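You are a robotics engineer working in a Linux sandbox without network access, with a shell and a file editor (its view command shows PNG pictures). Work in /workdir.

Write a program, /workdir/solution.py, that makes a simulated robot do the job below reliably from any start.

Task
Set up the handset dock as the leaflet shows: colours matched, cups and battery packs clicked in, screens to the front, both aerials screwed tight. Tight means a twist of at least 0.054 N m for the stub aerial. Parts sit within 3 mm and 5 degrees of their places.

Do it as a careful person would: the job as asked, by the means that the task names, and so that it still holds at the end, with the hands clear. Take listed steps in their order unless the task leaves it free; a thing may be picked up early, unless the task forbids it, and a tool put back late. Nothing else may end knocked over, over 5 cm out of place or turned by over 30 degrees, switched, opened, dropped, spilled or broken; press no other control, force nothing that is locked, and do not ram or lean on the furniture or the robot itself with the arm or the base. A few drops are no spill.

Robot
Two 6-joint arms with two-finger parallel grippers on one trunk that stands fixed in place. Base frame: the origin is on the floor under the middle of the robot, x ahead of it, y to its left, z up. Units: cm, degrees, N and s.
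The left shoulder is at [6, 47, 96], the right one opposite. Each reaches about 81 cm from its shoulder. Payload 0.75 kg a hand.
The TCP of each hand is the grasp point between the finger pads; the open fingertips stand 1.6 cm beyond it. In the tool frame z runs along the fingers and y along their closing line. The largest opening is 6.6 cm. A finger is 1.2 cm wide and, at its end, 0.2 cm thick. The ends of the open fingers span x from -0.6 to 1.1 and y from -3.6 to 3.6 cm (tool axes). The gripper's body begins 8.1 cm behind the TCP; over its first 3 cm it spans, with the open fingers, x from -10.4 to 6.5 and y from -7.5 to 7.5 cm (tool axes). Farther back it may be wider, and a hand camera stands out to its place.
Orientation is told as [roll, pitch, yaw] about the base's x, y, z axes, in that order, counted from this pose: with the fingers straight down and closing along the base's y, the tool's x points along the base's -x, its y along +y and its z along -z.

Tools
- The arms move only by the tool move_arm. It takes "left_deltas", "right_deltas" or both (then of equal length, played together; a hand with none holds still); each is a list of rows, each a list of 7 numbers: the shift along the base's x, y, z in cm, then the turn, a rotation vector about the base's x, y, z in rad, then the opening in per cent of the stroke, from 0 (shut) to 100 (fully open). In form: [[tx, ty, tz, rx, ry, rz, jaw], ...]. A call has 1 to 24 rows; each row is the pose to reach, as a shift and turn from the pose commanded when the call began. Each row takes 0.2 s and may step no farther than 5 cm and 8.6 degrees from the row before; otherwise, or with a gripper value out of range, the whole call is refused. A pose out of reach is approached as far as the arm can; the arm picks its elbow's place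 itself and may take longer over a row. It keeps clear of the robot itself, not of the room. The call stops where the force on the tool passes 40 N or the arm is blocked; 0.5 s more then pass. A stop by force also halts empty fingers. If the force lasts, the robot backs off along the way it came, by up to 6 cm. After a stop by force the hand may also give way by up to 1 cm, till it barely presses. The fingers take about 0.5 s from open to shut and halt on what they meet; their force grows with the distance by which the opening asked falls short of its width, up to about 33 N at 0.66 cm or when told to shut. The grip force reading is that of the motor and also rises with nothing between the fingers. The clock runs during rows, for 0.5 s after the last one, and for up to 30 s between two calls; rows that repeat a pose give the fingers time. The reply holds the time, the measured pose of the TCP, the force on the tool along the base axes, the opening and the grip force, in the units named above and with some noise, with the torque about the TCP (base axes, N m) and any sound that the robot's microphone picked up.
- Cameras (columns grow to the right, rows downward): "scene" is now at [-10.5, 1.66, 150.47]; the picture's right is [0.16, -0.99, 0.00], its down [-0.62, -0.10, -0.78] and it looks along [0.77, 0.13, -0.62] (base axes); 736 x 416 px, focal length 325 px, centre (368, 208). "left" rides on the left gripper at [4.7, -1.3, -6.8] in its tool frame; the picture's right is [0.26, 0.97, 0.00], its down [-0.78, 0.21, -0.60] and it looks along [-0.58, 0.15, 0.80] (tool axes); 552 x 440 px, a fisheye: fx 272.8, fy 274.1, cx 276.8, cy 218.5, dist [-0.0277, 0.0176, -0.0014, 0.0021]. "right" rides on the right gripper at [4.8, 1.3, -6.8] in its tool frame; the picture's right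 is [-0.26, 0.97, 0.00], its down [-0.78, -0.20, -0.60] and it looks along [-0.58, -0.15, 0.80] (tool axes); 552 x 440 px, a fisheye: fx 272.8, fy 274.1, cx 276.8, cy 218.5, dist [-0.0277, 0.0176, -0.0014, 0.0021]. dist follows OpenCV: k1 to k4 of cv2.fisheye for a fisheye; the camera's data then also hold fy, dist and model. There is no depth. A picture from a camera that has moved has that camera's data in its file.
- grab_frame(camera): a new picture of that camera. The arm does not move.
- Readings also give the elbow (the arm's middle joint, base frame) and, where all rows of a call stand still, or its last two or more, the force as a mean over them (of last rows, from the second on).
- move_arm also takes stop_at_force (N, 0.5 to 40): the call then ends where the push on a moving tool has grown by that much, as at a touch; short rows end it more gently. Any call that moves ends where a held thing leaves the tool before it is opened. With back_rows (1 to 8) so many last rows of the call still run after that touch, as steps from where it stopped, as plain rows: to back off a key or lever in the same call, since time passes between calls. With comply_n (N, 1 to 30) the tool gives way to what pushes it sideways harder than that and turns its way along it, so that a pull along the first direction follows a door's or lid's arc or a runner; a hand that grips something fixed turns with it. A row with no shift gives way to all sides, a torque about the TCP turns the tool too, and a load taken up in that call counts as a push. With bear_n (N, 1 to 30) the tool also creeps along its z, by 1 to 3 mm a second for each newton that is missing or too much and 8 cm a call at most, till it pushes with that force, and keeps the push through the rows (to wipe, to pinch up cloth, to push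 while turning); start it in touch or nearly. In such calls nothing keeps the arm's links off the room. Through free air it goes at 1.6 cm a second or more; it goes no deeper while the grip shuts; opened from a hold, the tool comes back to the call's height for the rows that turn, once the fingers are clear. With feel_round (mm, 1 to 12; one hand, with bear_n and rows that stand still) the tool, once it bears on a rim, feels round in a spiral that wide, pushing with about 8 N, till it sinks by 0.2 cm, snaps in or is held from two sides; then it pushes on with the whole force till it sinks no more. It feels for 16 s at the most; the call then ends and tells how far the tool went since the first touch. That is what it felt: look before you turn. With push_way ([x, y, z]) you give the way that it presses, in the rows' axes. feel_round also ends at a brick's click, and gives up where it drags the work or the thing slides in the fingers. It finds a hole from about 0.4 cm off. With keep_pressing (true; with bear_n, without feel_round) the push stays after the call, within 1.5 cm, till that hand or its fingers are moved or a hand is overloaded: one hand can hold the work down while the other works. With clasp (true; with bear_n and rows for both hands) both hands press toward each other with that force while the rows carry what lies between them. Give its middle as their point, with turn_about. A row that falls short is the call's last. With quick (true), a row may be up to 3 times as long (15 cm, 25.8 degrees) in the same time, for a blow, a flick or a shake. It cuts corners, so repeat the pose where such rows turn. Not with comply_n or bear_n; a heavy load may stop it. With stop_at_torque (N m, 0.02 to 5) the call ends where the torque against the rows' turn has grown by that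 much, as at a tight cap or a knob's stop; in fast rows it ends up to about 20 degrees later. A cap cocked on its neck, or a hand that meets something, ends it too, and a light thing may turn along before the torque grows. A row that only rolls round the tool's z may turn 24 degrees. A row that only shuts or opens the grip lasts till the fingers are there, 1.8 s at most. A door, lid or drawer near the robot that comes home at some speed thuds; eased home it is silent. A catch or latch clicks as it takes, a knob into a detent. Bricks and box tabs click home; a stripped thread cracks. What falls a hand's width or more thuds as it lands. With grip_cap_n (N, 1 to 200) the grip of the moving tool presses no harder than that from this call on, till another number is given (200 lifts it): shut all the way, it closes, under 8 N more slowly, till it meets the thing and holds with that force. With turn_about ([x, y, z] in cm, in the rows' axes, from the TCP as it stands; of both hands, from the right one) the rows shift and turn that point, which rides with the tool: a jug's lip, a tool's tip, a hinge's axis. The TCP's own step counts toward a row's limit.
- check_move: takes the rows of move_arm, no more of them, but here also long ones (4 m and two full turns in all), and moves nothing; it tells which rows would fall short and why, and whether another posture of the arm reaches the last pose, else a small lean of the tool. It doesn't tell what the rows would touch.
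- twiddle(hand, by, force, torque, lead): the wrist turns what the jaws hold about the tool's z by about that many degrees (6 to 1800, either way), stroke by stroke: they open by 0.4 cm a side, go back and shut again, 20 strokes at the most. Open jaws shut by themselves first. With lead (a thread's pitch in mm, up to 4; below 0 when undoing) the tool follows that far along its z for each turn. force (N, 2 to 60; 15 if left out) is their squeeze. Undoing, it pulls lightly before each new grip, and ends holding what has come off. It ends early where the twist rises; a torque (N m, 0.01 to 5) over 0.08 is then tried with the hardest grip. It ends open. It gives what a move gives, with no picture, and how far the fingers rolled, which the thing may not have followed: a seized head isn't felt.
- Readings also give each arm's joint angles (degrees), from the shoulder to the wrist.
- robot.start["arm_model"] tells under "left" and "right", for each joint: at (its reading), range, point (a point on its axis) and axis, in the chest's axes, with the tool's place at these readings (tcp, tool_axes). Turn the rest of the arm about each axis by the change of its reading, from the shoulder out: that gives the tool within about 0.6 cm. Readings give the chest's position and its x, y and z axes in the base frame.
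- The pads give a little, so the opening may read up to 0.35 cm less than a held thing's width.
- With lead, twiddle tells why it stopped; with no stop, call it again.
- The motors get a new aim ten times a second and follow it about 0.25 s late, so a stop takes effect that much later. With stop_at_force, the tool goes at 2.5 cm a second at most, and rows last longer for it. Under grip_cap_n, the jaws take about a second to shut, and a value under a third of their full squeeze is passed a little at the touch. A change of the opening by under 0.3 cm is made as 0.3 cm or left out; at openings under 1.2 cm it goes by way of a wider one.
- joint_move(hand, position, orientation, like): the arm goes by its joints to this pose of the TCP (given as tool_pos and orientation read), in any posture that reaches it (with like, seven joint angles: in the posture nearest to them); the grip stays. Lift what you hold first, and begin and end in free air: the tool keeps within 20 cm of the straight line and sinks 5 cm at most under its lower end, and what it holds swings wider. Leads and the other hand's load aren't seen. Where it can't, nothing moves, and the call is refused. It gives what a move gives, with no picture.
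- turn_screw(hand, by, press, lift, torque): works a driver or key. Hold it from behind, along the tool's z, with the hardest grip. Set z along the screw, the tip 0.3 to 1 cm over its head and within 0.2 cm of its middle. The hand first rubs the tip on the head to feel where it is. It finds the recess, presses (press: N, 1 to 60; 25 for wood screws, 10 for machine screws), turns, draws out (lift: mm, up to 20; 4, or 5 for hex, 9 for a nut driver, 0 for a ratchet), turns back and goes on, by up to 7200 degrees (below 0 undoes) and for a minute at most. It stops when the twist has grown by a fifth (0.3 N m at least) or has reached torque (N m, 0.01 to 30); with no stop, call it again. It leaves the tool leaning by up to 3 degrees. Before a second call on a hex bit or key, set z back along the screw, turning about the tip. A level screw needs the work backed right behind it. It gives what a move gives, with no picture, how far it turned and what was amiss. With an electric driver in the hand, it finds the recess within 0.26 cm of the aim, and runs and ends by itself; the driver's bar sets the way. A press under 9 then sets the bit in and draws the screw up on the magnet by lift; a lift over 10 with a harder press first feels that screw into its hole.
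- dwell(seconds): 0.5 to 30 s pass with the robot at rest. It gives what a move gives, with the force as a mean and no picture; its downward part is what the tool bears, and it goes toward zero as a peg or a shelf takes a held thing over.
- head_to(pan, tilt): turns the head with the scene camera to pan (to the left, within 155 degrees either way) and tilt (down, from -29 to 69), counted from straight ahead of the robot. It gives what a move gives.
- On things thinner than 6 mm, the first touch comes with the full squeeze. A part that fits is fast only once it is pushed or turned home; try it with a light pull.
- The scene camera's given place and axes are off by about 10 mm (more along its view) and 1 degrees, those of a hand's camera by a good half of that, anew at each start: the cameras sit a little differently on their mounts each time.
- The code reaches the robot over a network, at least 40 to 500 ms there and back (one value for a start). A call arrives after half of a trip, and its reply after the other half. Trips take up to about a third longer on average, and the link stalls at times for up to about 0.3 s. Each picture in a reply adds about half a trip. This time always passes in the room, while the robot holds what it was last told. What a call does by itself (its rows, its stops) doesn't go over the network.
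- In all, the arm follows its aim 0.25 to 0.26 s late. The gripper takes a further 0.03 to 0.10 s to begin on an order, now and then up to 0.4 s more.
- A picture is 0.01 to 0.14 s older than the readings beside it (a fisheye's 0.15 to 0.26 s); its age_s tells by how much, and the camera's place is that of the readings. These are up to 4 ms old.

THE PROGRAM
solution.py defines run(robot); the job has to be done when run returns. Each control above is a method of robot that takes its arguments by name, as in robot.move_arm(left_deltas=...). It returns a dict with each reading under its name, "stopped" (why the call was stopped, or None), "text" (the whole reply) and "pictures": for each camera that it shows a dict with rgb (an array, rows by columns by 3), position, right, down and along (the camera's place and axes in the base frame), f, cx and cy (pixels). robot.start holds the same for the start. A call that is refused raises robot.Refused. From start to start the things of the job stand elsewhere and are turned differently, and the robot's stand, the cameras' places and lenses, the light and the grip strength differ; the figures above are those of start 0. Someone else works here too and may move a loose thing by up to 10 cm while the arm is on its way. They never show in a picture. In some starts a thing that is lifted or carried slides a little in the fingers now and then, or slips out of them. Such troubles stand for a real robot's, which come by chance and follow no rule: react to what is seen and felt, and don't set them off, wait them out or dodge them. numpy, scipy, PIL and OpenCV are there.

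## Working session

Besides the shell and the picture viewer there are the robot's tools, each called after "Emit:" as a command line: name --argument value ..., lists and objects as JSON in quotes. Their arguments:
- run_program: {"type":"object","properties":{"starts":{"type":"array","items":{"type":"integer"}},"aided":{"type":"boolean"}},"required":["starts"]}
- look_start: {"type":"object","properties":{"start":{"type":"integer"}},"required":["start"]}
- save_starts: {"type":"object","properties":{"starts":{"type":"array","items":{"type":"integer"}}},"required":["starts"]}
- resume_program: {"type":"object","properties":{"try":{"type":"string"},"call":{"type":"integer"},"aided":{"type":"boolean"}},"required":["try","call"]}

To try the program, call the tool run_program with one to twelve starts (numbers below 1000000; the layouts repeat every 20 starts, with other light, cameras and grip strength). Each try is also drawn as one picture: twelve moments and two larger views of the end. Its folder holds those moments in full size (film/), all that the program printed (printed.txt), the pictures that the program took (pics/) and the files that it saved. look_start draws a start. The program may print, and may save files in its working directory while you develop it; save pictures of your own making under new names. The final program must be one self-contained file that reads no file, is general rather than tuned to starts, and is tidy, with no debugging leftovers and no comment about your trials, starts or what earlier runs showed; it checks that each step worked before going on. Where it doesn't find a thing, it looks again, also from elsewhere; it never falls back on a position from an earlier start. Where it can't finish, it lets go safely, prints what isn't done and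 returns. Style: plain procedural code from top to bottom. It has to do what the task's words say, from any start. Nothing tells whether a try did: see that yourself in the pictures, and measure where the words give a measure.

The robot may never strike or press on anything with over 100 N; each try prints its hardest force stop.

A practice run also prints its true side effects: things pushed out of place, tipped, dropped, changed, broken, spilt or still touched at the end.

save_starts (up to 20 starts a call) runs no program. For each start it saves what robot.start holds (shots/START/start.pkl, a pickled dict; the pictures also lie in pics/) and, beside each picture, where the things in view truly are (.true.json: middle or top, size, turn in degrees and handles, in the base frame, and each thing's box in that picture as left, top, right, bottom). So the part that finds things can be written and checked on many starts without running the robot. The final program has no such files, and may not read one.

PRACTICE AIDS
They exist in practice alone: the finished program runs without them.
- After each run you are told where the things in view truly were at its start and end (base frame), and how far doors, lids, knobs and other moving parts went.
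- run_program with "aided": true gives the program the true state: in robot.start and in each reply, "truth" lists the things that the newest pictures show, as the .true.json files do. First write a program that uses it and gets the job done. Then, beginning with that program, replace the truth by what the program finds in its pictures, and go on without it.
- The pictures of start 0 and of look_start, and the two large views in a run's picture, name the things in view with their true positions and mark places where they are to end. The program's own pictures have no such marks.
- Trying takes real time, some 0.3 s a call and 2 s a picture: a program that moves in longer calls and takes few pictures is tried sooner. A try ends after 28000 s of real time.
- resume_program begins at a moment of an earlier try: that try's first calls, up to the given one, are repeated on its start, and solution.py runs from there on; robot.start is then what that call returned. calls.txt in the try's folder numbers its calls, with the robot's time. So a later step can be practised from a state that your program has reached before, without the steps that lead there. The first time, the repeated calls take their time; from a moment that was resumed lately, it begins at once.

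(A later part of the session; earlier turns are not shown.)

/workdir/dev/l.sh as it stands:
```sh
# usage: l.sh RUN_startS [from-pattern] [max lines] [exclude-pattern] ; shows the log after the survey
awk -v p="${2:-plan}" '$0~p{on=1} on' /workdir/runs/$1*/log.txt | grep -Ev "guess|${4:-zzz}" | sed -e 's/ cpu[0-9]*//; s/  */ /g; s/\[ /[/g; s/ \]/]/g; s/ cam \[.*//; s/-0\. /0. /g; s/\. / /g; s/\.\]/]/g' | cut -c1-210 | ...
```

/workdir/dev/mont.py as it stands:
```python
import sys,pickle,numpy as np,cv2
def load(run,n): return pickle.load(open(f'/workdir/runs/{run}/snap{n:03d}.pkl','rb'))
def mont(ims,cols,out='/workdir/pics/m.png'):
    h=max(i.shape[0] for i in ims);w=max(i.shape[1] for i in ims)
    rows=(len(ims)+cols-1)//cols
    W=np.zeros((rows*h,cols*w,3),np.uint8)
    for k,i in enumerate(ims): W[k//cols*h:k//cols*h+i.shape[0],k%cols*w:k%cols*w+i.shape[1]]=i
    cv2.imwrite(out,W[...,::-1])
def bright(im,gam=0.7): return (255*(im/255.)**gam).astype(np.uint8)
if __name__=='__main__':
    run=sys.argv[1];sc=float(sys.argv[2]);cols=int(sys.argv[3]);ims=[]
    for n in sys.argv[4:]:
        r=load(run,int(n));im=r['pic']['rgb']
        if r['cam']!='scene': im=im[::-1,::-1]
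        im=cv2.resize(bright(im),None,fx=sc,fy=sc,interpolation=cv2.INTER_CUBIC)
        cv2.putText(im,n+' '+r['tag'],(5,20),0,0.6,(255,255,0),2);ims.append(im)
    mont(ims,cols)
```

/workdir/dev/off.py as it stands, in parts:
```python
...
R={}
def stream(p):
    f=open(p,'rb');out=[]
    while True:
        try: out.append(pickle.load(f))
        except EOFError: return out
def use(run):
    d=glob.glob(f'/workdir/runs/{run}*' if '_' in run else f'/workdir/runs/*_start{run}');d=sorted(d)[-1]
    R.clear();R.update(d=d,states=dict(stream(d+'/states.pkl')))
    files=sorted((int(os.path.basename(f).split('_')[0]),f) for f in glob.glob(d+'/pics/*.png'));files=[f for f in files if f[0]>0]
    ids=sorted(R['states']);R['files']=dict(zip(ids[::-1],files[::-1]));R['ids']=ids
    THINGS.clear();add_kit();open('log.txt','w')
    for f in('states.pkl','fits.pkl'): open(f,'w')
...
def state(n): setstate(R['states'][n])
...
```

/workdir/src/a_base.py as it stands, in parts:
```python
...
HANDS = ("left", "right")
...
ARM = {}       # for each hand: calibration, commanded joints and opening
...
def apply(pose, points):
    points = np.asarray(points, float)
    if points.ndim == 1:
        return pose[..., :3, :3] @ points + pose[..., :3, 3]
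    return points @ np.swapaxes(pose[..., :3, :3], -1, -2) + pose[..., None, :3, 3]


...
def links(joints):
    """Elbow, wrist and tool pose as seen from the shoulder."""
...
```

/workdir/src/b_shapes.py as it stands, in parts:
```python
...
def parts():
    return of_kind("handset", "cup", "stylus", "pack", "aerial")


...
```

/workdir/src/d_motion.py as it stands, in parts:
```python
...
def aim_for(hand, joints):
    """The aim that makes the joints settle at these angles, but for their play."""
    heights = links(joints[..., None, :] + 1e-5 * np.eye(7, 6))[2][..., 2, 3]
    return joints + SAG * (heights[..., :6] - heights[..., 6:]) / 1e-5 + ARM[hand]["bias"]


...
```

```bash
cd /workdir && sh dev/l.sh 022_start21 "ATTEMPT aerial 2" 400 "final|free|stroke|TRUTH.*aerial" | grep -E "dock" | cut -c1-150 | head -50; cat dev/off.py
```

```text
[719 1290s] fit 306 [719] | dock 0.86 292 [0.01 0 -0] [0 0 0]
[719 1290s] TRUTH dock [-0.1 0 2] mine-true [0.04 -0.05 -0.02] yaw 0.0 tilt 0
[724 1295s] fit 308 [724] | dock 0.88 292 [0.02 0.01 0] [0 0 -0]
[724 1295s] TRUTH dock [-0.1 0 2] mine-true [0.06 -0.04 -0.02] yaw 0.0 tilt 0
[728 1302s] fit 309 [728] | dock 0.60 160 [-0.01 -0.02 -0] [0 0 0.1]
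[728 1302s] TRUTH dock [-0.1 0 2] mine-true [0.04 -0.05 -0.02] yaw 0.0 tilt 0
[728 1302s] fit 310 [728] | dock 0.66 160 [0.07 -0.05 -0] [0 0 2.1]
[728 1302s] TRUTH dock [-0.1 0 2] mine-true [-0.35 -0.12 -0.02] yaw 0.0 tilt 0
[728 1302s] fit 311 [728] | dock 0.59 162 [0.06 -0.16 -0] [0 0 -2.1]
[728 1302s] TRUTH dock [-0.1 0 2] mine-true [0.08 0.01 -0.02] yaw 0.0 tilt 0
[728 1302s] fit 312 [728] | dock 0.60 160 [0.06 -0.35 -0] [0 0 0.7]
[728 1302s] TRUTH dock [-0.1 0 2] mine-true [0 0.15 -0.02] yaw 0.0 tilt 0
[728 1302s] fit 313 [728] | dock 0.60 160 [0.09 -0.29 0] [0 0 0.1]
[728 1302s] TRUTH dock [-0.1 0 2] mine-true [-0.03 0.08 -0.03] yaw 0.0 tilt 0
[734 1315s] fit 319 [734] | dock 0.63 159 [0.07 0.02 0] [0 0 1.1]
[734 1315s] TRUTH dock [-0.1 0 2] mine-true [-0.29 -0.1 -0.02] yaw 0.0 tilt 0
[739 1325s] fit 321 [739] | dock 0.64 160 [0.01 0.05 0] [0 0 0.3]
[739 1325s] TRUTH dock [-0.2 0 2] mine-true [-0.17 -0.06 -0.02] yaw 1.0 tilt 0
[744 1334s] fit 327 [744] | dock 0.62 163 [-0.03 0.02 0] [0 0 0.2]
[744 1334s] TRUTH dock [-0.2 0 2] mine-true [-0.2 -0.04 -0.02] yaw 1.0 tilt 0
[749 1345s] fit 333 [749] | dock 0.61 159 [-0.02 0.02 0] [0 0 0.4]
[749 1345s] TRUTH dock [-0.3 0 2] mine-true [-0.12 -0.02 -0.02] yaw 1.0 tilt 0
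[755 1357s] fit 339 [755] | dock 0.58 158 [-0.02 0.02 -0] [0 0 0.3]
[755 1357s] TRUTH dock [-0.4 0.1 2] mine-true [-0.04 -0.1 -0.02] yaw 1.0 tilt 0
[755 1357s] fit 340 [755] | dock 0.23 227 [-0.08 0.06 0] [0 0 1.3]
[755 1357s] TRUTH dock [-0.4 0.1 2] mine-true [0.36 -0.15 -0.02] yaw 1.0 tilt 0
[755 1357s] fit 341 [755] | dock 0.58 160 [0.17 -0.39 0] [0 0 -1.7]
[755 1357s] TRUTH dock [-0.4 0.1 2] mine-true [-0.07 0.12 -0.02] yaw 1.0 tilt 0
[755 1357s] fit 342 [755] | dock 0.74 125 [0.07 -0.19 0] [0 0 -0.7]
[755 1357s] TRUTH dock [-0.4 0.1 2] mine-true [-0.03 0.03 -0.05] yaw 1.0 tilt 0
[755 1357s] fit 343 [755] | dock 0.53 154 [-0.01 -0.16 0] [0 0 0.2]
[755 1357s] TRUTH dock [-0.4 0.1 2] mine-true [0.25 0.23 -0.02] yaw 1.0 tilt 0
[761 1370s] fit 349 [761] | dock 0.76 127 [-0.06 0.06 0] [0 0 0.2]
[761 1370s] TRUTH dock [-0.4 0.1 2] mine-true [-0.09 0.09 -0.05] yaw 2.0 tilt 0
[767 1381s] fit 355 [767] | dock 0.74 127 [-0.05 0.04 -0] [0 0 0.3]
[767 1381s] TRUTH dock [-0.5 0.1 2] mine-true [-0.03 0.13 -0.05] yaw 2.0 tilt 0
[773 1392s] fit 357 [773] | dock 0.76 126 [-0.04 0.03 0] [0 0 0.3]
[773 1392s] TRUTH dock [-0.6 0.1 2] mine-true [0.03 0.16 -0.05] yaw 2.0 tilt 0
[778 1402s] fit 363 [778] | dock 0.76 127 [-0.01 0.04 -0] [0 0 0.2]
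[778 1402s] TRUTH dock [-0.7 0.1 2] mine-true [0.11 0.2 -0.05] yaw 2.0 tilt 0
[784 1413s] fit 369 [784] | dock 0.76 126 [-0.05 0.04 -0] [0 0 0.3]
[784 1413s] TRUTH dock [-0.7 0.2 2] mine-true [0.06 0.15 -0.05] yaw 3.0 tilt 0
[790 1425s] fit 375 [790] | dock 0.74 126 [-0.02 -0.01 0] [0 0 0.1]
[790 1425s] TRUTH dock [-0.8 0.2 2] mine-true [0.14 0.13 -0.05] yaw 3.0 tilt 0
[796 1436s] fit 381 [796] | dock 0.74 127 [-0.04 0 0] [0 0 0]
[796 1436s] TRUTH dock [-0.7 0.2 2] mine-true [0 0.13 -0.05] yaw 3.0 tilt 0
[801 1446s] fit 387 [801] | dock 0.71 124 [-0.04 0.02 0] [0 0 0.2]
[801 1446s] TRUTH dock [-0.8 0.2 2] mine-true [0.06 0.15 -0.05] yaw 3.0 tilt 0
[807 1458s] fit 393 [807] | dock 0.78 126 [-0.01 -0.03 0] [0 0 0.1]
[807 1458s] TRUTH dock [-0.8 0.2 2] mine-true [0.04 0.12 -0.05] yaw 3.0 tilt 0
"""offline access to a run: from off import *; use(run); pic(n)"""
import sys,os,json,pickle,glob,types
sys.path.insert(0,'/workdir');os.makedirs('/tmp/off',exist_ok=True);os.chdir('/tmp/off')
import solution as S
from solution import *
from mont import mont
R={}
def stream(p):
    f=open(p,'rb');out=[]
    while True:
        try: out.append(pickle.load(f))
        except EOFError: return out
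def use(run):
    d=glob.glob(f'/workdir/runs/{run}*' if '_' in run else f'/workdir/runs/*_start{run}');d=sorted(d)[-1]
    R.clear();R.update(d=d,states=dict(stream(d+'/states.pkl')))
    files=sorted((int(os.path.basename(f).split('_')[0]),f) for f in glob.glob(d+'/pics/*.png'));files=[f for f in files if f[0]>0]
    ids=sorted(R['states']);R['files']=dict(zip(ids[::-1],files[::-1]));R['ids']=ids
    THINGS.clear();add_kit();open('log.txt','w')
    for f in('states.pkl','fits.pkl'): open(f,'w')
def setstate(s):
    ARM.update({h:dict(a) for h,a in s['ARM'].items()});LINK.update(s['link']);LINK['reading']=s['reading']
    for n,t in s['things'].items(): THINGS[n].update(t)
def state(n): setstate(R['states'][n])
def pic(n):
    state(n);f=R['files'][n][1];p=json.load(open(f[:-4]+'.json'));cam=f[:-4].split('_')[-1]
    p=p.get('camera',p) if isinstance(p.get('camera'),dict) else p
    p={k:(np.array(v) if isinstance(v,list) else v) for k,v in p.items()};p['rgb']=cv2.imread(f)[...,::-1]
    LINK['robot']=types.SimpleNamespace(grab_frame=lambda camera:{'pictures':{camera:p}})
    DEV['calls']=n-1
    return grab(cam) if cam=='scene' else look(cam)
def show(p,things=None,cam=None,sc=2,mask=True,crop=None):
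    im=(255*(p['rgb']/255.)**0.7).astype(np.uint8)
    if mask:
        e=cv2.morphologyEx(p['hidden'],cv2.MORPH_GRADIENT,np.ones((2,2)))>0;im[e]=(0,255,255)
    im=cv2.resize(im,None,fx=sc,fy=sc,interpolation=cv2.INTER_CUBIC);sc_=present_scene();allp=[]
    for t in things if things is not None else [t for t in placed() if t['kind']!='ground']:
        E=visible_edges(p,p['pose'] if cam is None else cam,sc_,t)
        if not len(E['points']): continue
        o,r,w=edge_response(p,E,3);met=(r*(np.abs(o)<.8)).max(1)>.4;allp.append(E['places'])
        for q,m,ww in zip(E['places'],met,w):
            x,y=np.round((q+.5)*sc-.5).astype(int);im[y:y+1+(sc>2),x:x+1+(sc>2)]=(255,255,255) if m else (255,0,0) if ww>.5 else (255,0,255)
    if crop and allp:
        c=((np.vstack(allp).min(0)+np.vstack(allp).max(0))/2*sc).astype(int);x0=int(np.clip(c[0]-crop//2,0,im.shape[1]-crop));y0=int(np.clip(c[1]-crop//2,0,im.shape[0]-crop));im=im[y0:y0+crop,x0:x0+crop]
    im=im[::-1,::-1].copy() if 'dist' in p else im
    cv2.putText(im,str(p['id']),(5,20),0,0.6,(255,255,0),2);return im
def fitrec(k):
    if 'fits' not in R: R['fits']={f['n']:f for f in stream(R['d']+'/fits.pkl')}
    f=R['fits'][k];ps=[]
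    for (i,_),pose in f['pics']: p=pic(i);p['pose']=pose;ps.append(p)
    setstate(f['state']);n=len(f['names']);cams=[moved(p['pose'],s,p['pose'][:3,3]) for p,s in zip(ps,f['steps'][n:])]
    return f,ps,cams
def showfit(k,sc=2,crop=None,every=False):
    f,ps,cams=fitrec(k);return [show(p,None if every else [THINGS[n] for n in f['names']],c,sc,crop=crop) for p,c in zip(ps,cams)]
if __name__=='__main__':
    use(sys.argv[1]);sc,cols,crop=float(sys.argv[2]),int(sys.argv[3]),int(sys.argv[4]);ims=[]
    for a in sys.argv[5:]: ims+=showfit(int(a[1:]),sc,crop) if a[0]=='f' else [show(pic(int(a)),sc=sc,crop=crop)]
    mont(ims,cols)
```

```bash
cd /workdir && python3 dev/off.py 022_start21 1.3 3 0 724 728 778 812 826 839; sh dev/l.sh 022_start21 "ATTEMPT aerial 2" 400 "final|free|stroke|TRUTH.*aerial| fit " | awk '!s[$1]++' | grep -E "dock" | cut -c1-110 | sed -n 16,26p
```

```text
[801 1446s] TRUTH dock [-0.8 0.2 2] mine-true [0.06 0.15 -0.05] yaw 3.0 tilt 0
[807 1458s] TRUTH dock [-0.8 0.2 2] mine-true [0.04 0.12 -0.05] yaw 3.0 tilt 0
[812 1468s] TRUTH dock [-0.9 0.2 2] mine-true [0.09 0.16 -0.05] yaw 4.0 tilt 0
[819 1481s] TRUTH dock [-0.9 0.2 2] mine-true [0.07 0.06 -0.05] yaw 4.0 tilt 0
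[826 1495s] TRUTH dock [-0.9 0.2 2] mine-true [0.16 -0.18 -0.04] yaw 4.0 tilt 0
[839 1548s] TRUTH dock [-0.9 0.2 2] mine-true [0.16 -0.18 -0.04] yaw 4.0 tilt 0
[890 1665s] TRUTH dock [-0.9 0.2 2] mine-true [0.06 -0.17 -0.04] yaw 4.0 tilt 0
[915 1695s] TRUTH dock [-0.9 0.2 2] mine-true [0.08 -0.15 -0.04] yaw 4.0 tilt 0
[925 1707s] TRUTH dock [-0.9 0.3 2] mine-true [0.09 -0.27 -0.04] yaw 4.0 tilt 0
[934 1720s] TRUTH dock [-0.9 0.3 2] mine-true [-0.14 -0.49 -0.06] yaw 4.0 tilt 0
[944 1735s] TRUTH dock [-0.9 0.3 2] mine-true [-0.05 -0.56 -0.08] yaw 4.0 tilt 0
```

View /workdir/pics/m.png

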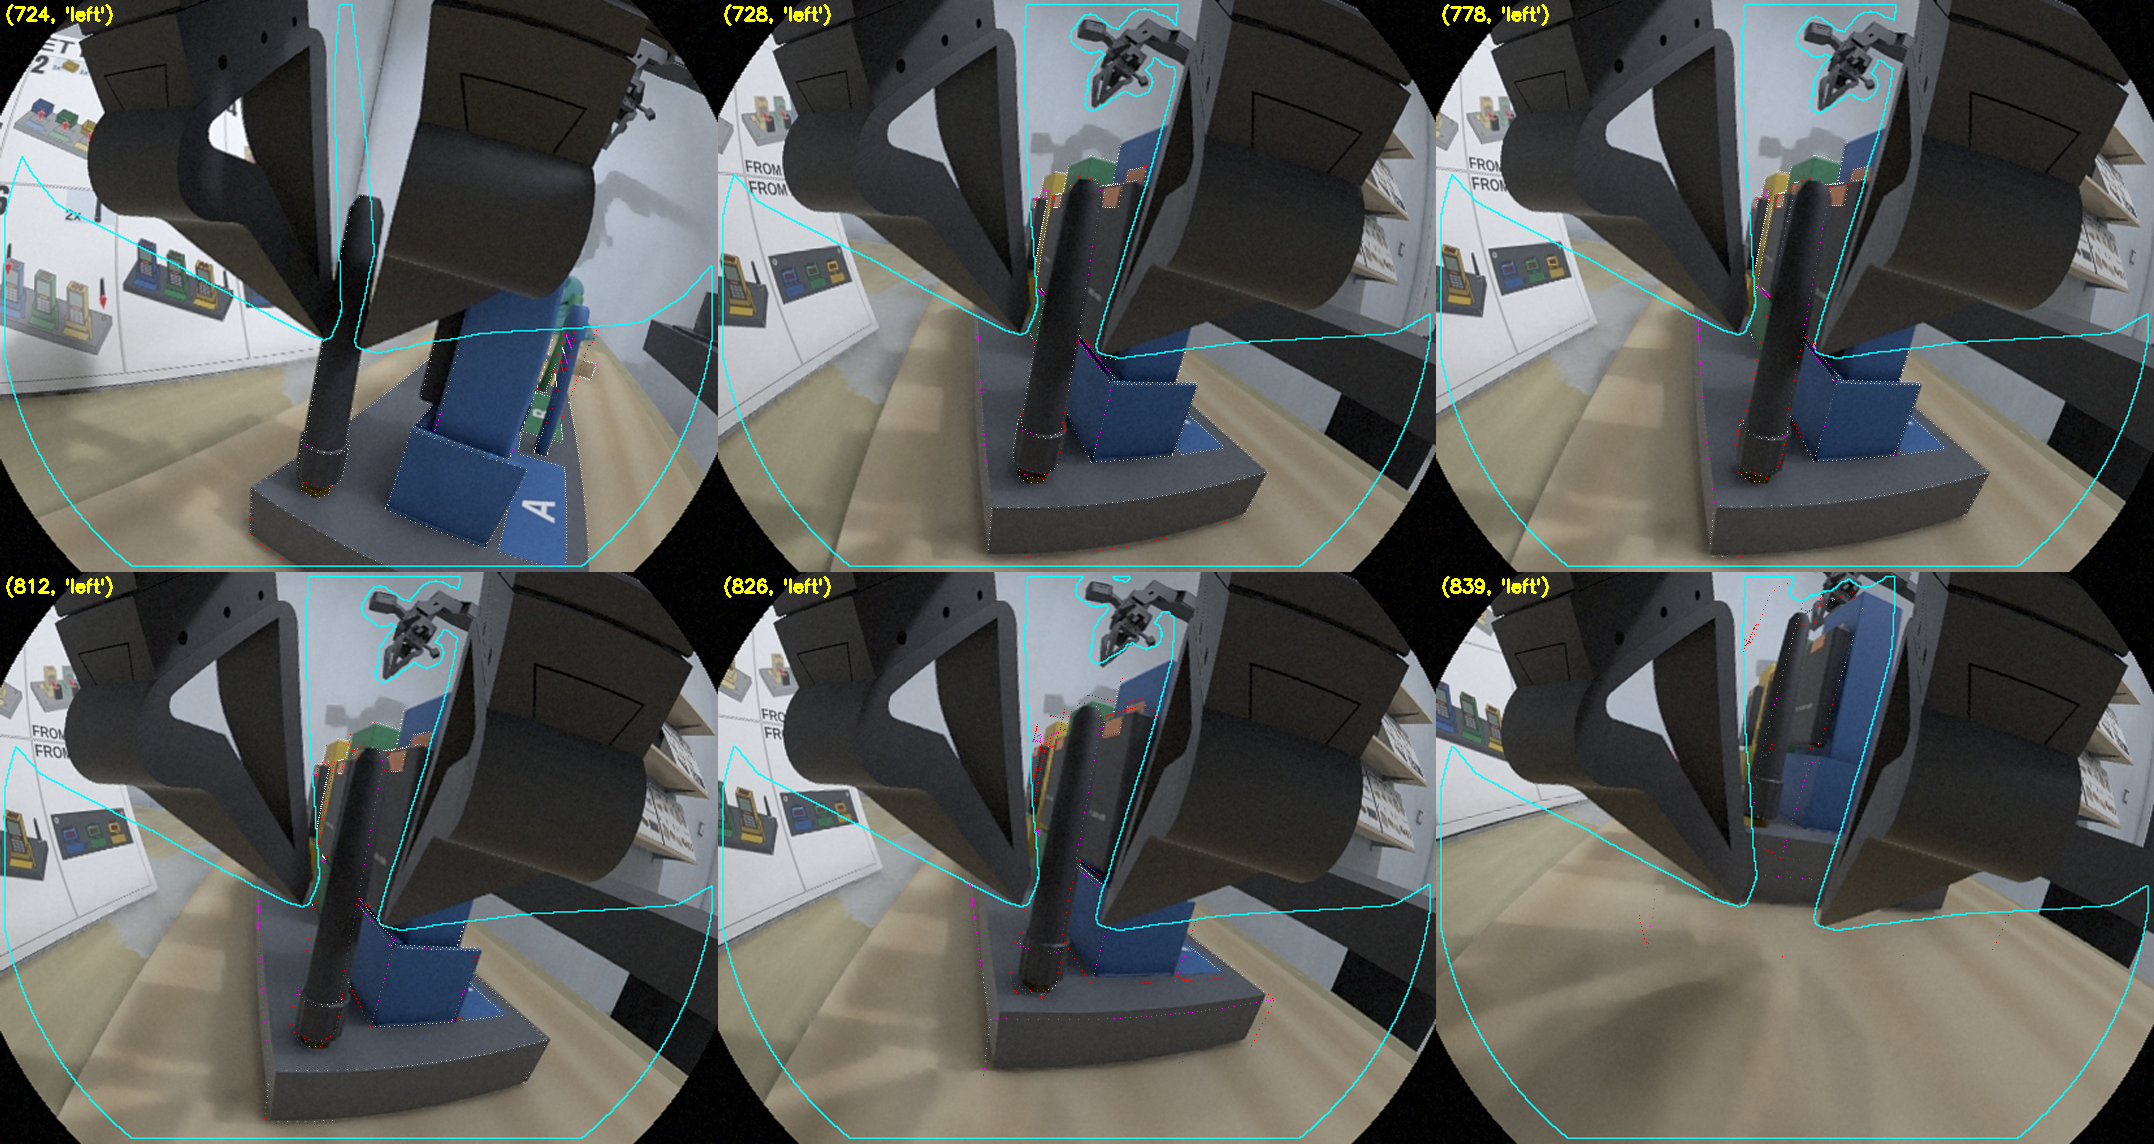

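View /workdir/runs/022_start21/film.png

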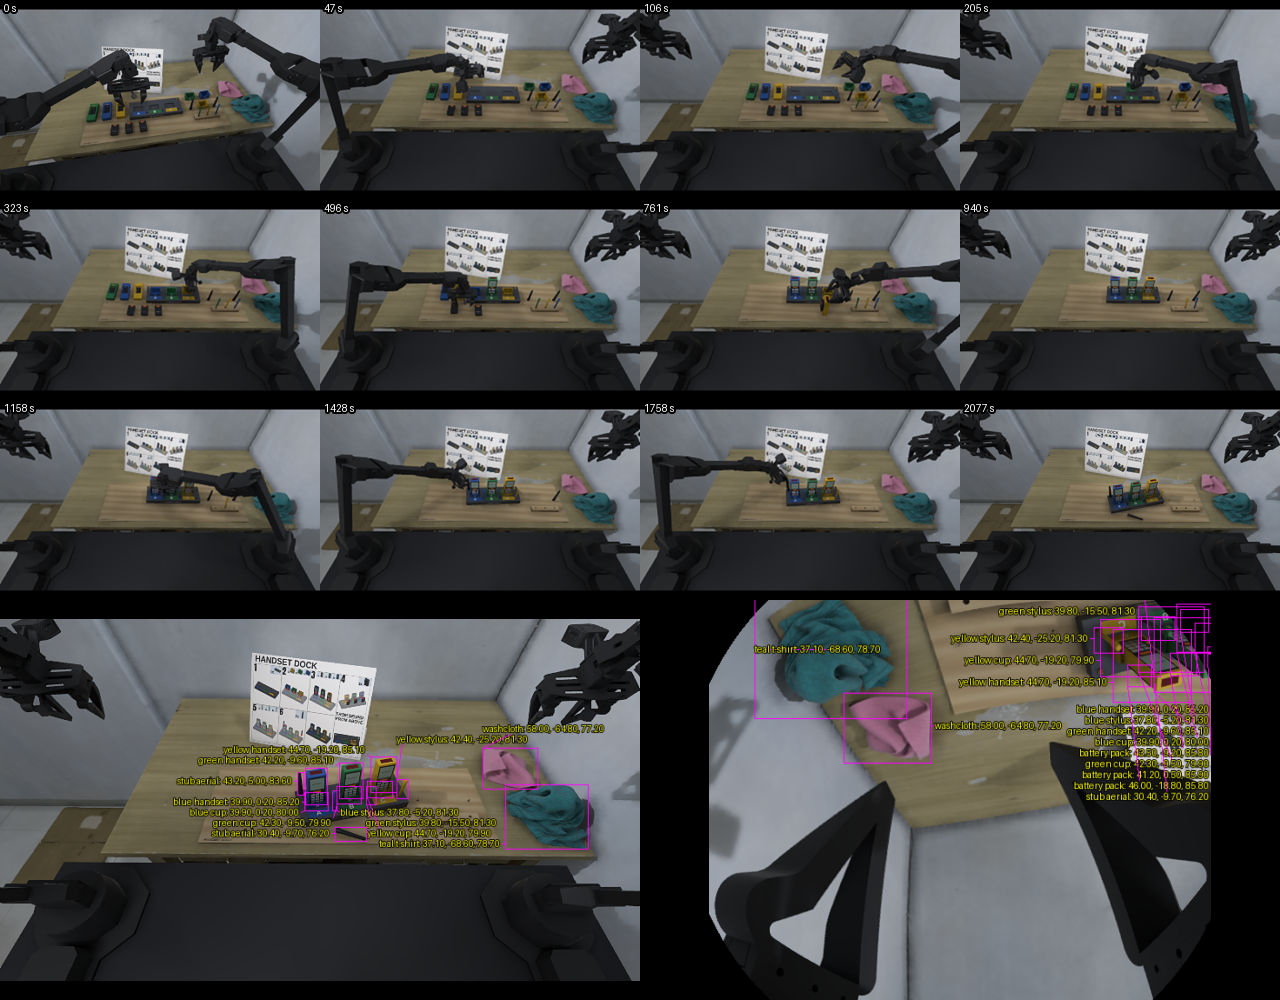

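```bash
cd /workdir && cat > dev/strokes.py <<'E'
import sys,pickle,numpy as np,re
from off import *
use(sys.argv[1]);a,b=int(sys.argv[2]),int(sys.argv[3])
C=stream(R['d']+'/calls.pkl');state(a);t=[t for t in parts() if t['on'] in HANDS][0];h=t['on'];P=apply(t['at'],[0,0,6.]);stand=ARM[h]['stand']
L=open(R['d']+'/log.txt').read().split('\n')
tru={int(l[1:].split()[0]):l.split('aerial')[1].split('mine')[0] for l in L if 'TRUTH' in l and 'aerial' in l}
def pt(q): return apply(stand@links(q+ARM[h]['offset'])[2],P)
for c,d in zip(C,C[1:]):
    if a<=c['n']<=b and c['h']==h:
        ARM[h]['bias']=c['bias'];q=c['q'];want=d['before']-(aim_for(h,q)-q)
        print(c['n'],'pt',pt(q),'aim-pt',pt(want)-pt(q),np.degrees(want-q).round(1),'base',apply(c['tool'],P)-pt(q),'gap %.1f'%c['gap'],np.degrees(q).round(),tru.get(c['n']+1,''))
E
cd dev; python3 strokes.py 022_start21 724 765 | sed -e 's/  */ /g'; python3 strokes.py 022_start21 724 830 | sed -e 's/  */ /g' | tail -22
```

```text
725 pt [ 4.34 14.7 9.68] aim-pt [-0.36 0.3 -1.48] [-0. 1.1 0.3 0.9 0.1 -0.7] base [-0. 0. 0.] gap 1.0 [-34. 38. 84. -57. 33. 84.] 
726 pt [ 4.3 14.7 9.65] aim-pt [ 0.12 0.41 -0.9 ] [ 0.3 1.2 -0.9 0.6 0.6 -0.1] base [-0. 0. 0.] gap 1.1 [-28. 62. 39. -47. 83. 99.] 
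727 pt [ 4.28 14.86 9.21] aim-pt [ 0.14 0.24 -0.46] [ 0.3 0.9 -0.8 -0.1 0.5 -0. ] base [-0. 0.01 0. ] gap 2.5 [-28. 62. 39. -46. 83. 99.] 2 [ 4.3 14.8 8.2] 
729 pt [ 4.22 14.39 9.54] aim-pt [-0.15 0.05 0.5 ] [-0.2 -0.9 0.5 1.4 -0.3 -1.8] base [-0.06 -0.01 0.12] gap 2.5 [-37. 37. 88. -58. 23. 78.] 
730 pt [ 4.27 14.54 9.49] aim-pt [-0.01 0.1 0.56] [ 0. -0.8 0.4 0.2 -0.1 -0.2] base [-0.06 -0.01 0.12] gap 2.5 [-37. 37. 88. -57. 23. 76.] 
731 pt [ 4.4 14.59 9.56] aim-pt [-0.13 0.04 0.47] [ 0. -0.7 0.4 -0.3 0.2 0.6] base [-0.06 -0.01 0.12] gap 1.1 [-37. 36. 88. -56. 23. 76.] 
732 pt [ 4.05 14.57 9.53] aim-pt [ 0.41 0.56 -0.92] [ 0.5 1.5 -1.6 0.6 0.6 0.1] base [-0.06 -0.01 0.12] gap 1.1 [-28. 63. 37. -47. 84. 99.] 
733 pt [ 4.2 14.96 8.82] aim-pt [ 0.26 0.17 -0.21] [ 0.2 0.3 -0.4 0.3 -0.1 0. ] base [-0.06 -0.01 0.12] gap 2.4 [-28. 64. 36. -46. 85. 99.] 2 [ 4.2 14.8 8.2] 
735 pt [ 4. 14.53 9.51] aim-pt [-0.11 0.01 0.62] [-0.2 -0.9 0.2 1.6 0. -1.9] base [-0.09 -0.01 0.03] gap 2.4 [-37. 36. 89. -58. 22. 77.] 
736 pt [ 4.15 14.79 9.54] aim-pt [-0.25 -0.25 0.6 ] [-0.4 -0.7 0.1 0.9 0. -1.1] base [-0.09 -0.01 0.03] gap 1.1 [-37. 36. 89. -57. 22. 76.] 
737 pt [ 4.07 14.78 9.5 ] aim-pt [ 0.33 0.35 -0.79] [ 0.3 1.6 -1.9 0.7 0.7 -0.2] base [-0.09 -0.01 0.03] gap 1.1 [-28. 61. 40. -47. 82. 100.] 
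738 pt [ 4.15 15.04 8.93] aim-pt [ 0.25 0.08 -0.22] [ 0.1 0.4 -0.5 0.1 -0.1 -0.1] base [-0.09 -0.01 0.03] gap 2.4 [-28. 62. 39. -47. 83. 99.] 2 [ 4.1 14.8 8.2] 
740 pt [ 3.99 14.58 9.7 ] aim-pt [-0.18 0.04 0.44] [-0.3 -0.9 0.6 1.4 -0.6 -1.8] base [-0.08 -0.02 0.03] gap 2.4 [-37. 36. 89. -58. 22. 77.] 
741 pt [ 4.13 14.72 9.68] aim-pt [-0.32 -0.1 0.46] [-0.3 -0.8 0.3 1.7 0.3 -1.8] base [-0.08 -0.02 0.03] gap 1.1 [-37. 36. 90. -58. 21. 77.] 
742 pt [ 3.95 14.71 9.66] aim-pt [ 0.36 0.43 -0.95] [ 0.3 1. -0.6 0.8 -0.2 0.2] base [-0.08 -0.02 0.03] gap 1.1 [-28. 61. 40. -47. 82. 99.] 
743 pt [ 4.15 14.87 9.24] aim-pt [ 0.16 0.27 -0.53] [ 0.3 0.8 -0.6 -0.1 0.3 0.1] base [-0.08 -0.02 0.03] gap 2.4 [-28. 61. 40. -46. 82. 99.] 2 [ 4. 14.9 8.2] 
745 pt [ 3.93 14.62 9.64] aim-pt [-0.24 0.04 0.52] [-0.2 -0.9 0.5 1.4 0.1 -1.8] base [-0.05 -0.02 0.01] gap 2.4 [-37. 36. 90. -58. 21. 77.] 
746 pt [ 4.01 14.79 9.63] aim-pt [-0.31 -0.13 0.53] [-0.2 -0.8 0.3 0.6 0.3 -0.5] base [-0.05 -0.02 0.01] gap 1.1 [-37. 35. 90. -57. 21. 76.] 
747 pt [ 3.77 14.75 9.63] aim-pt [ 0.42 0.38 -0.89] [ 0.4 1.4 -1.3 0.4 0.3 0.3] base [-0.05 -0.02 0.01] gap 1.1 [-28. 60. 42. -47. 81. 100.] 
748 pt [ 3.88 14.97 8.96] aim-pt [ 0.32 0.16 -0.22] [ 0.3 0.5 -0.6 -0.2 -0. 0.2] base [-0.05 -0.02 0.01] gap 2.4 [-28. 61. 41. -46. 82. 100.] 2 [ 3.8 14.9 8.1] 
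750 pt [ 3.69 14.56 9.69] aim-pt [-0.14 0.14 0.47] [-0.1 -0.9 0.5 1.3 -0.1 -1.5] base [-0.03 -0.01 0. ] gap 2.4 [-37. 35. 90. -58. 21. 77.] 
751 pt [ 3.81 14.74 9.66] aim-pt [0.09 0.35 0.5 ] [ 0.2 -0.9 0.6 0.6 -0.1 -0.6] base [-0.03 -0.01 0. ] gap 2.4 [-37. 35. 90. -58. 21. 76.] 
752 pt [ 3.84 14.85 9.64] aim-pt [0.09 0.22 0.52] [ 0.3 -0.7 0.3 0.2 0.2 0.1] base [-0.03 -0.01 0. ] gap 1.1 [-37. 35. 90. -57. 21. 75.] 
753 pt [ 3.61 14.84 9.6 ] aim-pt [ 0.45 0.28 -0.86] [ 0.4 1.4 -1.3 0.3 0.1 0.3] base [-0.03 -0.01 0. ] gap 1.1 [-28. 59. 44. -47. 81. 100.] 
754 pt [ 3.74 15.01 9.01] aim-pt [ 0.32 0.11 -0.26] [ 0.3 0.6 -0.6 -0.2 -0.2 0.3] base [-0.02 -0.01 0. ] gap 2.4 [-28. 60. 43. -47. 81. 100.] 2 [ 3.7 15. 8.1] 
756 pt [ 3.55 14.69 9.73] aim-pt [-0.13 0.09 0.45] [-0.1 -0.8 0.5 1.1 -0.2 -1.3] base [-0.06 0.11 -0.06] gap 2.4 [-38. 35. 91. -59. 20. 77.] 
757 pt [ 3.64 14.94 9.64] aim-pt [0.12 0.24 0.53] [ 0.2 -0.8 0.4 -0.1 -0.1 0. ] base [-0.05 0.11 -0.06] gap 2.4 [-37. 35. 91. -58. 20. 76.] 
758 pt [ 3.64 14.94 9.65] aim-pt [0.13 0.24 0.52] [ 0.2 -0.7 0.4 0.4 -0.1 -0.4] base [-0.05 0.11 -0.06] gap 1.1 [-37. 35. 91. -59. 20. 76.] 
759 pt [ 3.54 14.94 9.61] aim-pt [ 0.38 0.1 -0.84] [ 0.2 1.3 -1.2 0.3 -0.2 0.4] base [-0.05 0.11 -0.06] gap 1.1 [-28. 58. 46. -47. 80. 100.] 
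760 pt [ 3.72 14.97 9.03] aim-pt [ 0.21 0.06 -0.26] [ 0.2 0.7 -0.8 -0.1 0.2 0.2] base [-0.05 0.11 -0.06] gap 2.4 [-28. 59. 45. -47. 79. 100.] 2 [ 3.5 15. 8.1] 
762 pt [ 3.36 14.79 9.66] aim-pt [-0.1 0.04 0.53] [-0.1 -0.8 0.4 1.1 -0.1 -1.3] base [-0.01 0.13 -0.07] gap 2.4 [-38. 34. 92. -60. 20. 78.] 
763 pt [ 3.53 15.02 9.65] aim-pt [0.22 0.09 0.76] [ 0.1 -0.8 0.1 0.8 -0.2 -1. ] base [-0.01 0.13 -0.07] gap 2.4 [-37. 34. 92. -60. 20. 77.] 
764 pt [ 3.51 14.97 9.74] aim-pt [0.25 0.16 0.65] [ 0.3 -0.7 0.1 0.2 -0. -0.1] base [-0.01 0.13 -0.07] gap 1.0 [-37. 34. 92. -59. 20. 77.] 
765 pt [ 3.35 14.97 9.7 ] aim-pt [ 0.41 0.12 -0.91] [ 0.2 1.4 -1.2 0.3 -0.3 0.2] base [-0.01 0.13 -0.07] gap 1.0 [-28. 57. 47. -47. 79. 101.] 
805 pt [ 2.74 15.19 9.6 ] aim-pt [ 0.31 0.15 -0.87] [ 0.3 1.4 -1.1 0.1 0.1 0.8] base [ 0.06 0.15 -0.01] gap 1.1 [-29. 54. 53. -48. 75. 102.] 
806 pt [ 2.87 15.28 8.81] aim-pt [ 0.18 0.07 -0.08] [ 0.2 -0. 0.3 -0.4 -0.5 0.9] base [ 0.06 0.15 -0.01] gap 2.4 [-29. 56. 52. -47. 76. 102.] 2 [ 2.7 15.2 8. ] 
808 pt [ 2.55 15.05 9.6 ] aim-pt [-0.09 0.04 0.5 ] [-0.2 -0.8 0.4 0.7 -0.4 -0.9] base [ 0.1 0.23 -0.04] gap 2.4 [-38. 33. 94. -61. 18. 77.] 
809 pt [ 2.68 15.24 9.65] aim-pt [-0.22 -0.16 0.45] [-0.2 -0.6 0.2 0.5 0.2 -0.4] base [ 0.1 0.23 -0.04] gap 1.1 [-38. 33. 94. -61. 17. 77.] 
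810 pt [ 2.57 15.25 9.62] aim-pt [ 0.43 0.07 -0.91] [ 0.2 1.6 -1.5 0.2 -0. 0.6] base [ 0.1 0.23 -0.04] gap 1.0 [-29. 54. 54. -48. 75. 102.] 
811 pt [ 2.55 15.35 8.84] aim-pt [ 0.44 -0.03 -0.13] [ 0.2 0.8 -1.3 -0.2 0.1 0.2] base [ 0.1 0.23 -0.04] gap 2.4 [-29. 55. 54. -48. 75. 102.] 2 [ 2.5 15.2 8. ] 
813 pt [ 2.38 15.35 9.43] aim-pt [-0.22 0.09 0.44] [-0.2 -0.9 0.8 0. -0.4 -0.4] base [ 0.2 0.32 -0.01] gap 2.4 [-38. 33. 95. -62. 18. 79.] 
814 pt [ 2.07 15.32 9.24] aim-pt [-0.31 -0.13 0.47] [-0.3 -0.8 0.3 1.3 0.1 -1.2] base [ 0.2 0.32 -0.01] gap 2.4 [-38. 33. 95. -64. 18. 80.] 
815 pt [ 2.02 15.33 9.2 ] aim-pt [-0.01 0.03 0. ] [-0.1 -0.1 0. 0.8 -0.1 -0.7] base [ 0.2 0.32 -0.01] gap 2.4 [-38. 33. 95. -63. 18. 79.] 
816 pt [ 2.28 15.6 9.2 ] aim-pt [-0.29 -0.26 0.02] [-0.3 -0.1 0. 0.1 0.1 -0.1] base [ 0.2 0.32 -0.01] gap 1.1 [-38. 33. 95. -63. 18. 79.] 
817 pt [ 2.66 15.61 9.15] aim-pt [ 0.15 0.11 -0.7 ] [ 0.2 1.2 -0.8 -0.1 0.3 0.8] base [ 0.2 0.31 -0.01] gap 1.1 [-28. 53. 56. -48. 74. 103.] 
818 pt [ 2.65 15.81 8.58] aim-pt [ 0.17 -0.09 -0.12] [ 0.2 0.5 -0.4 -0.8 -0. 0.7] base [ 0.2 0.31 -0. ] gap 2.4 [-28. 54. 55. -47. 74. 103.] 2 [ 2.5 15.2 8. ] 
820 pt [ 1.84 16.24 8.59] aim-pt [-0.07 -0.01 0.48] [-0.1 -0.7 0.5 -0.9 -0.3 0.1] base [0.51 1.02 0.13] gap 2.4 [-37. 33. 97. -69. 20. 85.] 
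821 pt [ 0.05 15.09 7.82] aim-pt [ 0.08 -0.18 -0.3 ] [-0.2 0.6 -0.4 -0.1 -0.3 0.1] base [0.59 1.16 0.19] gap 2.4 [-38. 34. 97. -73. 23. 85.] 
822 pt [ 0.49 15.03 8.33] aim-pt [-0.12 -0.36 0.07] [-0.4 0.1 -0.1 -1. -0.4 0.9] base [0.58 1.15 0.16] gap 2.4 [-37. 34. 97. -73. 24. 84.] 
823 pt [ 0.48 14.82 8.47] aim-pt [-0. -0.05 -0.05] [-0. 0.1 0. -0.8 -0.1 0.9] base [0.58 1.17 0.16] gap 0.0 [-38. 34. 96. -73. 24. 84.] 
824 pt [ 2.57 16.66 7.38] aim-pt [ 0.28 0.21 -0.16] [ 0.5 0.7 -0.8 -0.4 0.6 0.9] base [0.51 0.96 0.17] gap 0.0 [-28. 54. 58. -47. 73. 105.] 
825 pt [ 2.57 16.67 7.39] aim-pt [ 0.28 0.2 -0.16] [ 0.5 0.6 -0.5 -0.6 0.3 0.8] base [0.51 0.96 0.17] gap 2.4 [-28. 54. 57. -47. 73. 105.] 2 [ 2.5 15.2 8. ] 
827 pt [ 5.17 18.33 9.37] aim-pt [-0.09 0.11 0.44] [-0. -0.8 0.6 -0.3 -0.1 0.1] base [1.35 2.73 0.04] gap 2.4 [ -31. 35. 101. -118. 29. 98.] 
828 pt [ 9.45 20.38 10.12] aim-pt [0.02 0.21 0.4 ] [ 0.1 -0.7 0.4 -0.5 -0.3 0.2] base [ 0.73 1.52 -0.39] gap 2.4 [ -33. 39. 104. -168. 38. 88.] 
829 pt [11.09 25. 8.63] aim-pt [-0.16 0.17 0.16] [-0. -0.5 0.6 -0.4 -0.1 1. ] base [ 0.12 -0.15 -0.19] gap 2.4 [ -27. 40. 106. -161. 42. 84.] 
830 pt [ 7.3 20.33 9.88] aim-pt [ 0.22 -0.17 0.74] [ 0. -0.5 -0.4 0.2 0.1 -0. ] base [ 0.9 1.82 -0.2 ] gap 2.4 [ -30. 36. 105. -142. 33. 84.] 
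```

```bash
cd /workdir && sh dev/l.sh 022_start22 "ATTEMPT aerial 1 right" 60 "final|TRUTH dock" | cut -c1-150 | head -42; python3 dev/off.py 022_start22 1.3 3 0 841 845 850 855 863 868
```

```text
[841 1639s] ATTEMPT aerial 1 right [0 0 0]
[845 1645s] fit 472 [845] | aerial 1 0.60 21 [0.03 -0.01 -0] [0 0.2 -0]
[845 1645s] TRUTH aerial 1 [4.9 -14.8 9.4] mine-true [-0.01 0.14 0.01] yaw 79.0 tilt 0
[845 1645s] fit 473 [845] | aerial 1 0.39 32 [0.05 0 -0.01] [-0.8 1.8 0]
[845 1645s] TRUTH aerial 1 [4.9 -14.8 9.4] mine-true [-1.57 0.73 1.28] yaw 79.0 tilt 0
[845 1645s] fit 474 [845] | aerial 1 0.13 49 [0 0 0.03] [-0.1 -0.1 -0]
[845 1645s] TRUTH aerial 1 [4.9 -14.8 9.4] mine-true [-2.42 0.64 0.79] yaw 79.0 tilt 0
[845 1645s] fit 475 [845] | aerial 1 0.31 44 [0.19 0.02 -0.11] [0.3 -1.5 0.2]
[845 1645s] TRUTH aerial 1 [4.9 -14.8 9.4] mine-true [-1.47 0.58 0.27] yaw 79.0 tilt 0
[845 1645s] fit 476 [845] | aerial 1 0.21 36 [-0.02 0.01 0.02] [0.3 0.6 0]
[845 1645s] TRUTH aerial 1 [4.9 -14.8 9.4] mine-true [-1.18 0.47 -0.02] yaw 79.0 tilt 0
[845 1645s] fit 477 [845] | dock 0.43 214 [-0.26 -0.16 0] [0 0 -0.3]
[845 1645s] TRUTH dock [-0.1 0 2] mine-true [0.27 0.05 0.07] yaw 0.0 tilt 0
[845 1645s] fit 478 [845] | dock 0.42 213 [-0.42 -0.27 -0] [0 0 -1.1]
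[845 1645s] TRUTH dock [-0.1 0 2] mine-true [0.32 0.28 0.07] yaw 0.0 tilt 0
[845 1645s] fit 479 [845] | dock 0.19 210 [-0.28 -0.01 0] [0 0 -0.2]
[845 1645s] TRUTH dock [-0.1 0 2] mine-true [0.26 1.22 0.05] yaw 0.0 tilt 0
[845 1645s] fit 480 [845] | dock 0.40 213 [-0.29 0.24 0] [0 0 0.7]
[845 1645s] TRUTH dock [-0.1 0 2] mine-true [0.28 -0.16 0.05] yaw 0.0 tilt 0
[845 1645s] fit 481 [845] | dock 0.44 213 [-0.2 0.33 0] [0 0 -1.6]
[845 1645s] TRUTH dock [-0.1 0 2] mine-true [0.19 -0.24 0.04] yaw 0.0 tilt 0
[846 1648s] hover [0 -0.07 1.14] [-0.1 0.1 -0.1] F [2 1 3] gap 1.03
[849 1651s] land [0.1 0.04 0.77] [0.3 -0.3 0.1] F [5 3 10] gap 1.03
[850 1651s] fit 482 [850] | aerial 1 0.44 19 [0.04 -0.02 0.04] [-0.7 0.1 -0]
[850 1651s] TRUTH aerial 1 [5 -14.7 8.6] mine-true [0.02 0.08 0] yaw 79.0 tilt 0
[850 1651s] fit 483 [850] | aerial 1 0.25 51 [-0.2 -0.05 0.07] [-0.3 0.9 -0.3]
[850 1651s] TRUTH aerial 1 [5 -14.7 8.6] mine-true [-0.05 0.09 -0.55] yaw 79.0 tilt 0
[850 1651s] fit 484 [850] | aerial 1 0.07 46 [0 0 0.05] [0 0.1 -0]
[850 1651s] TRUTH aerial 1 [5 -14.7 8.6] mine-true [-1.11 0.16 0.64] yaw 79.0 tilt 0
[850 1651s] fit 485 [850] | aerial 1 0.25 37 [0.08 0.04 -0.01] [0 0.1 -0]
[850 1651s] TRUTH aerial 1 [5 -14.7 8.6] mine-true [-0.13 0.09 -0.29] yaw 79.0 tilt 0
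[850 1651s] fit 486 [850] | aerial 1 0.12 37 [0.1 0.02 -0.01] [-0.5 1.4 0]
[850 1651s] TRUTH aerial 1 [5 -14.7 8.6] mine-true [-1.23 0.21 1.18] yaw 79.0 tilt 0
[852 1655s] ATTEMPT aerial 1 right [0 0 0]
[854 1656s] fit 487 [854] | aerial 1 0.41 19 [0.01 0 0.07] [-0.4 0.6 0]
[854 1656s] TRUTH aerial 1 [4.9 -14.8 9.4] mine-true [0.01 0.07 0] yaw 79.0 tilt 1
[854 1656s] fit 488 [854] | aerial 1 0.27 35 [-0.04 0.01 0.03] [0.1 0.3 0]
[854 1656s] TRUTH aerial 1 [4.9 -14.8 9.4] mine-true [-1.24 0.41 1.68] yaw 79.0 tilt 1
[854 1656s] fit 489 [854] | aerial 1 0.37 37 [0.07 -0.01 0.01] [-0.4 1.5 -0.4]
[854 1656s] TRUTH aerial 1 [4.9 -14.8 9.4] mine-true [-0.14 0.17 0.84] yaw 79.0 tilt 1
[854 1656s] fit 490 [854] | aerial 1 0.05 44 [0.01 0.01 0.12] [-0.4 -0.4 -0.1]
[854 1656s] TRUTH aerial 1 [4.9 -14.8 9.4] mine-true [-0.75 0.13 0.22] yaw 79.0 tilt 1Traceback (most recent call last):
  File "/workdir/dev/off.py", line 56, in <module>
    for a in sys.argv[5:]: ims+=showfit(int(a[1:]),sc,crop) if a[0]=='f' else [show(pic(int(a)),sc=sc,crop=crop)]
                                                                                    ~~~^^^^^^^^
  File "/workdir/dev/off.py", line 25, in pic
    state(n);f=R['files'][n][1];p=json.load(open(f[:-4]+'.json'));cam=f[:-4].split('_')[-1]
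    ~~~~~^^^
  File "/workdir/dev/off.py", line 23, in state
    def state(n): setstate(R['states'][n])
                           ~~~~~~~~~~~^^^
KeyError: 855
```

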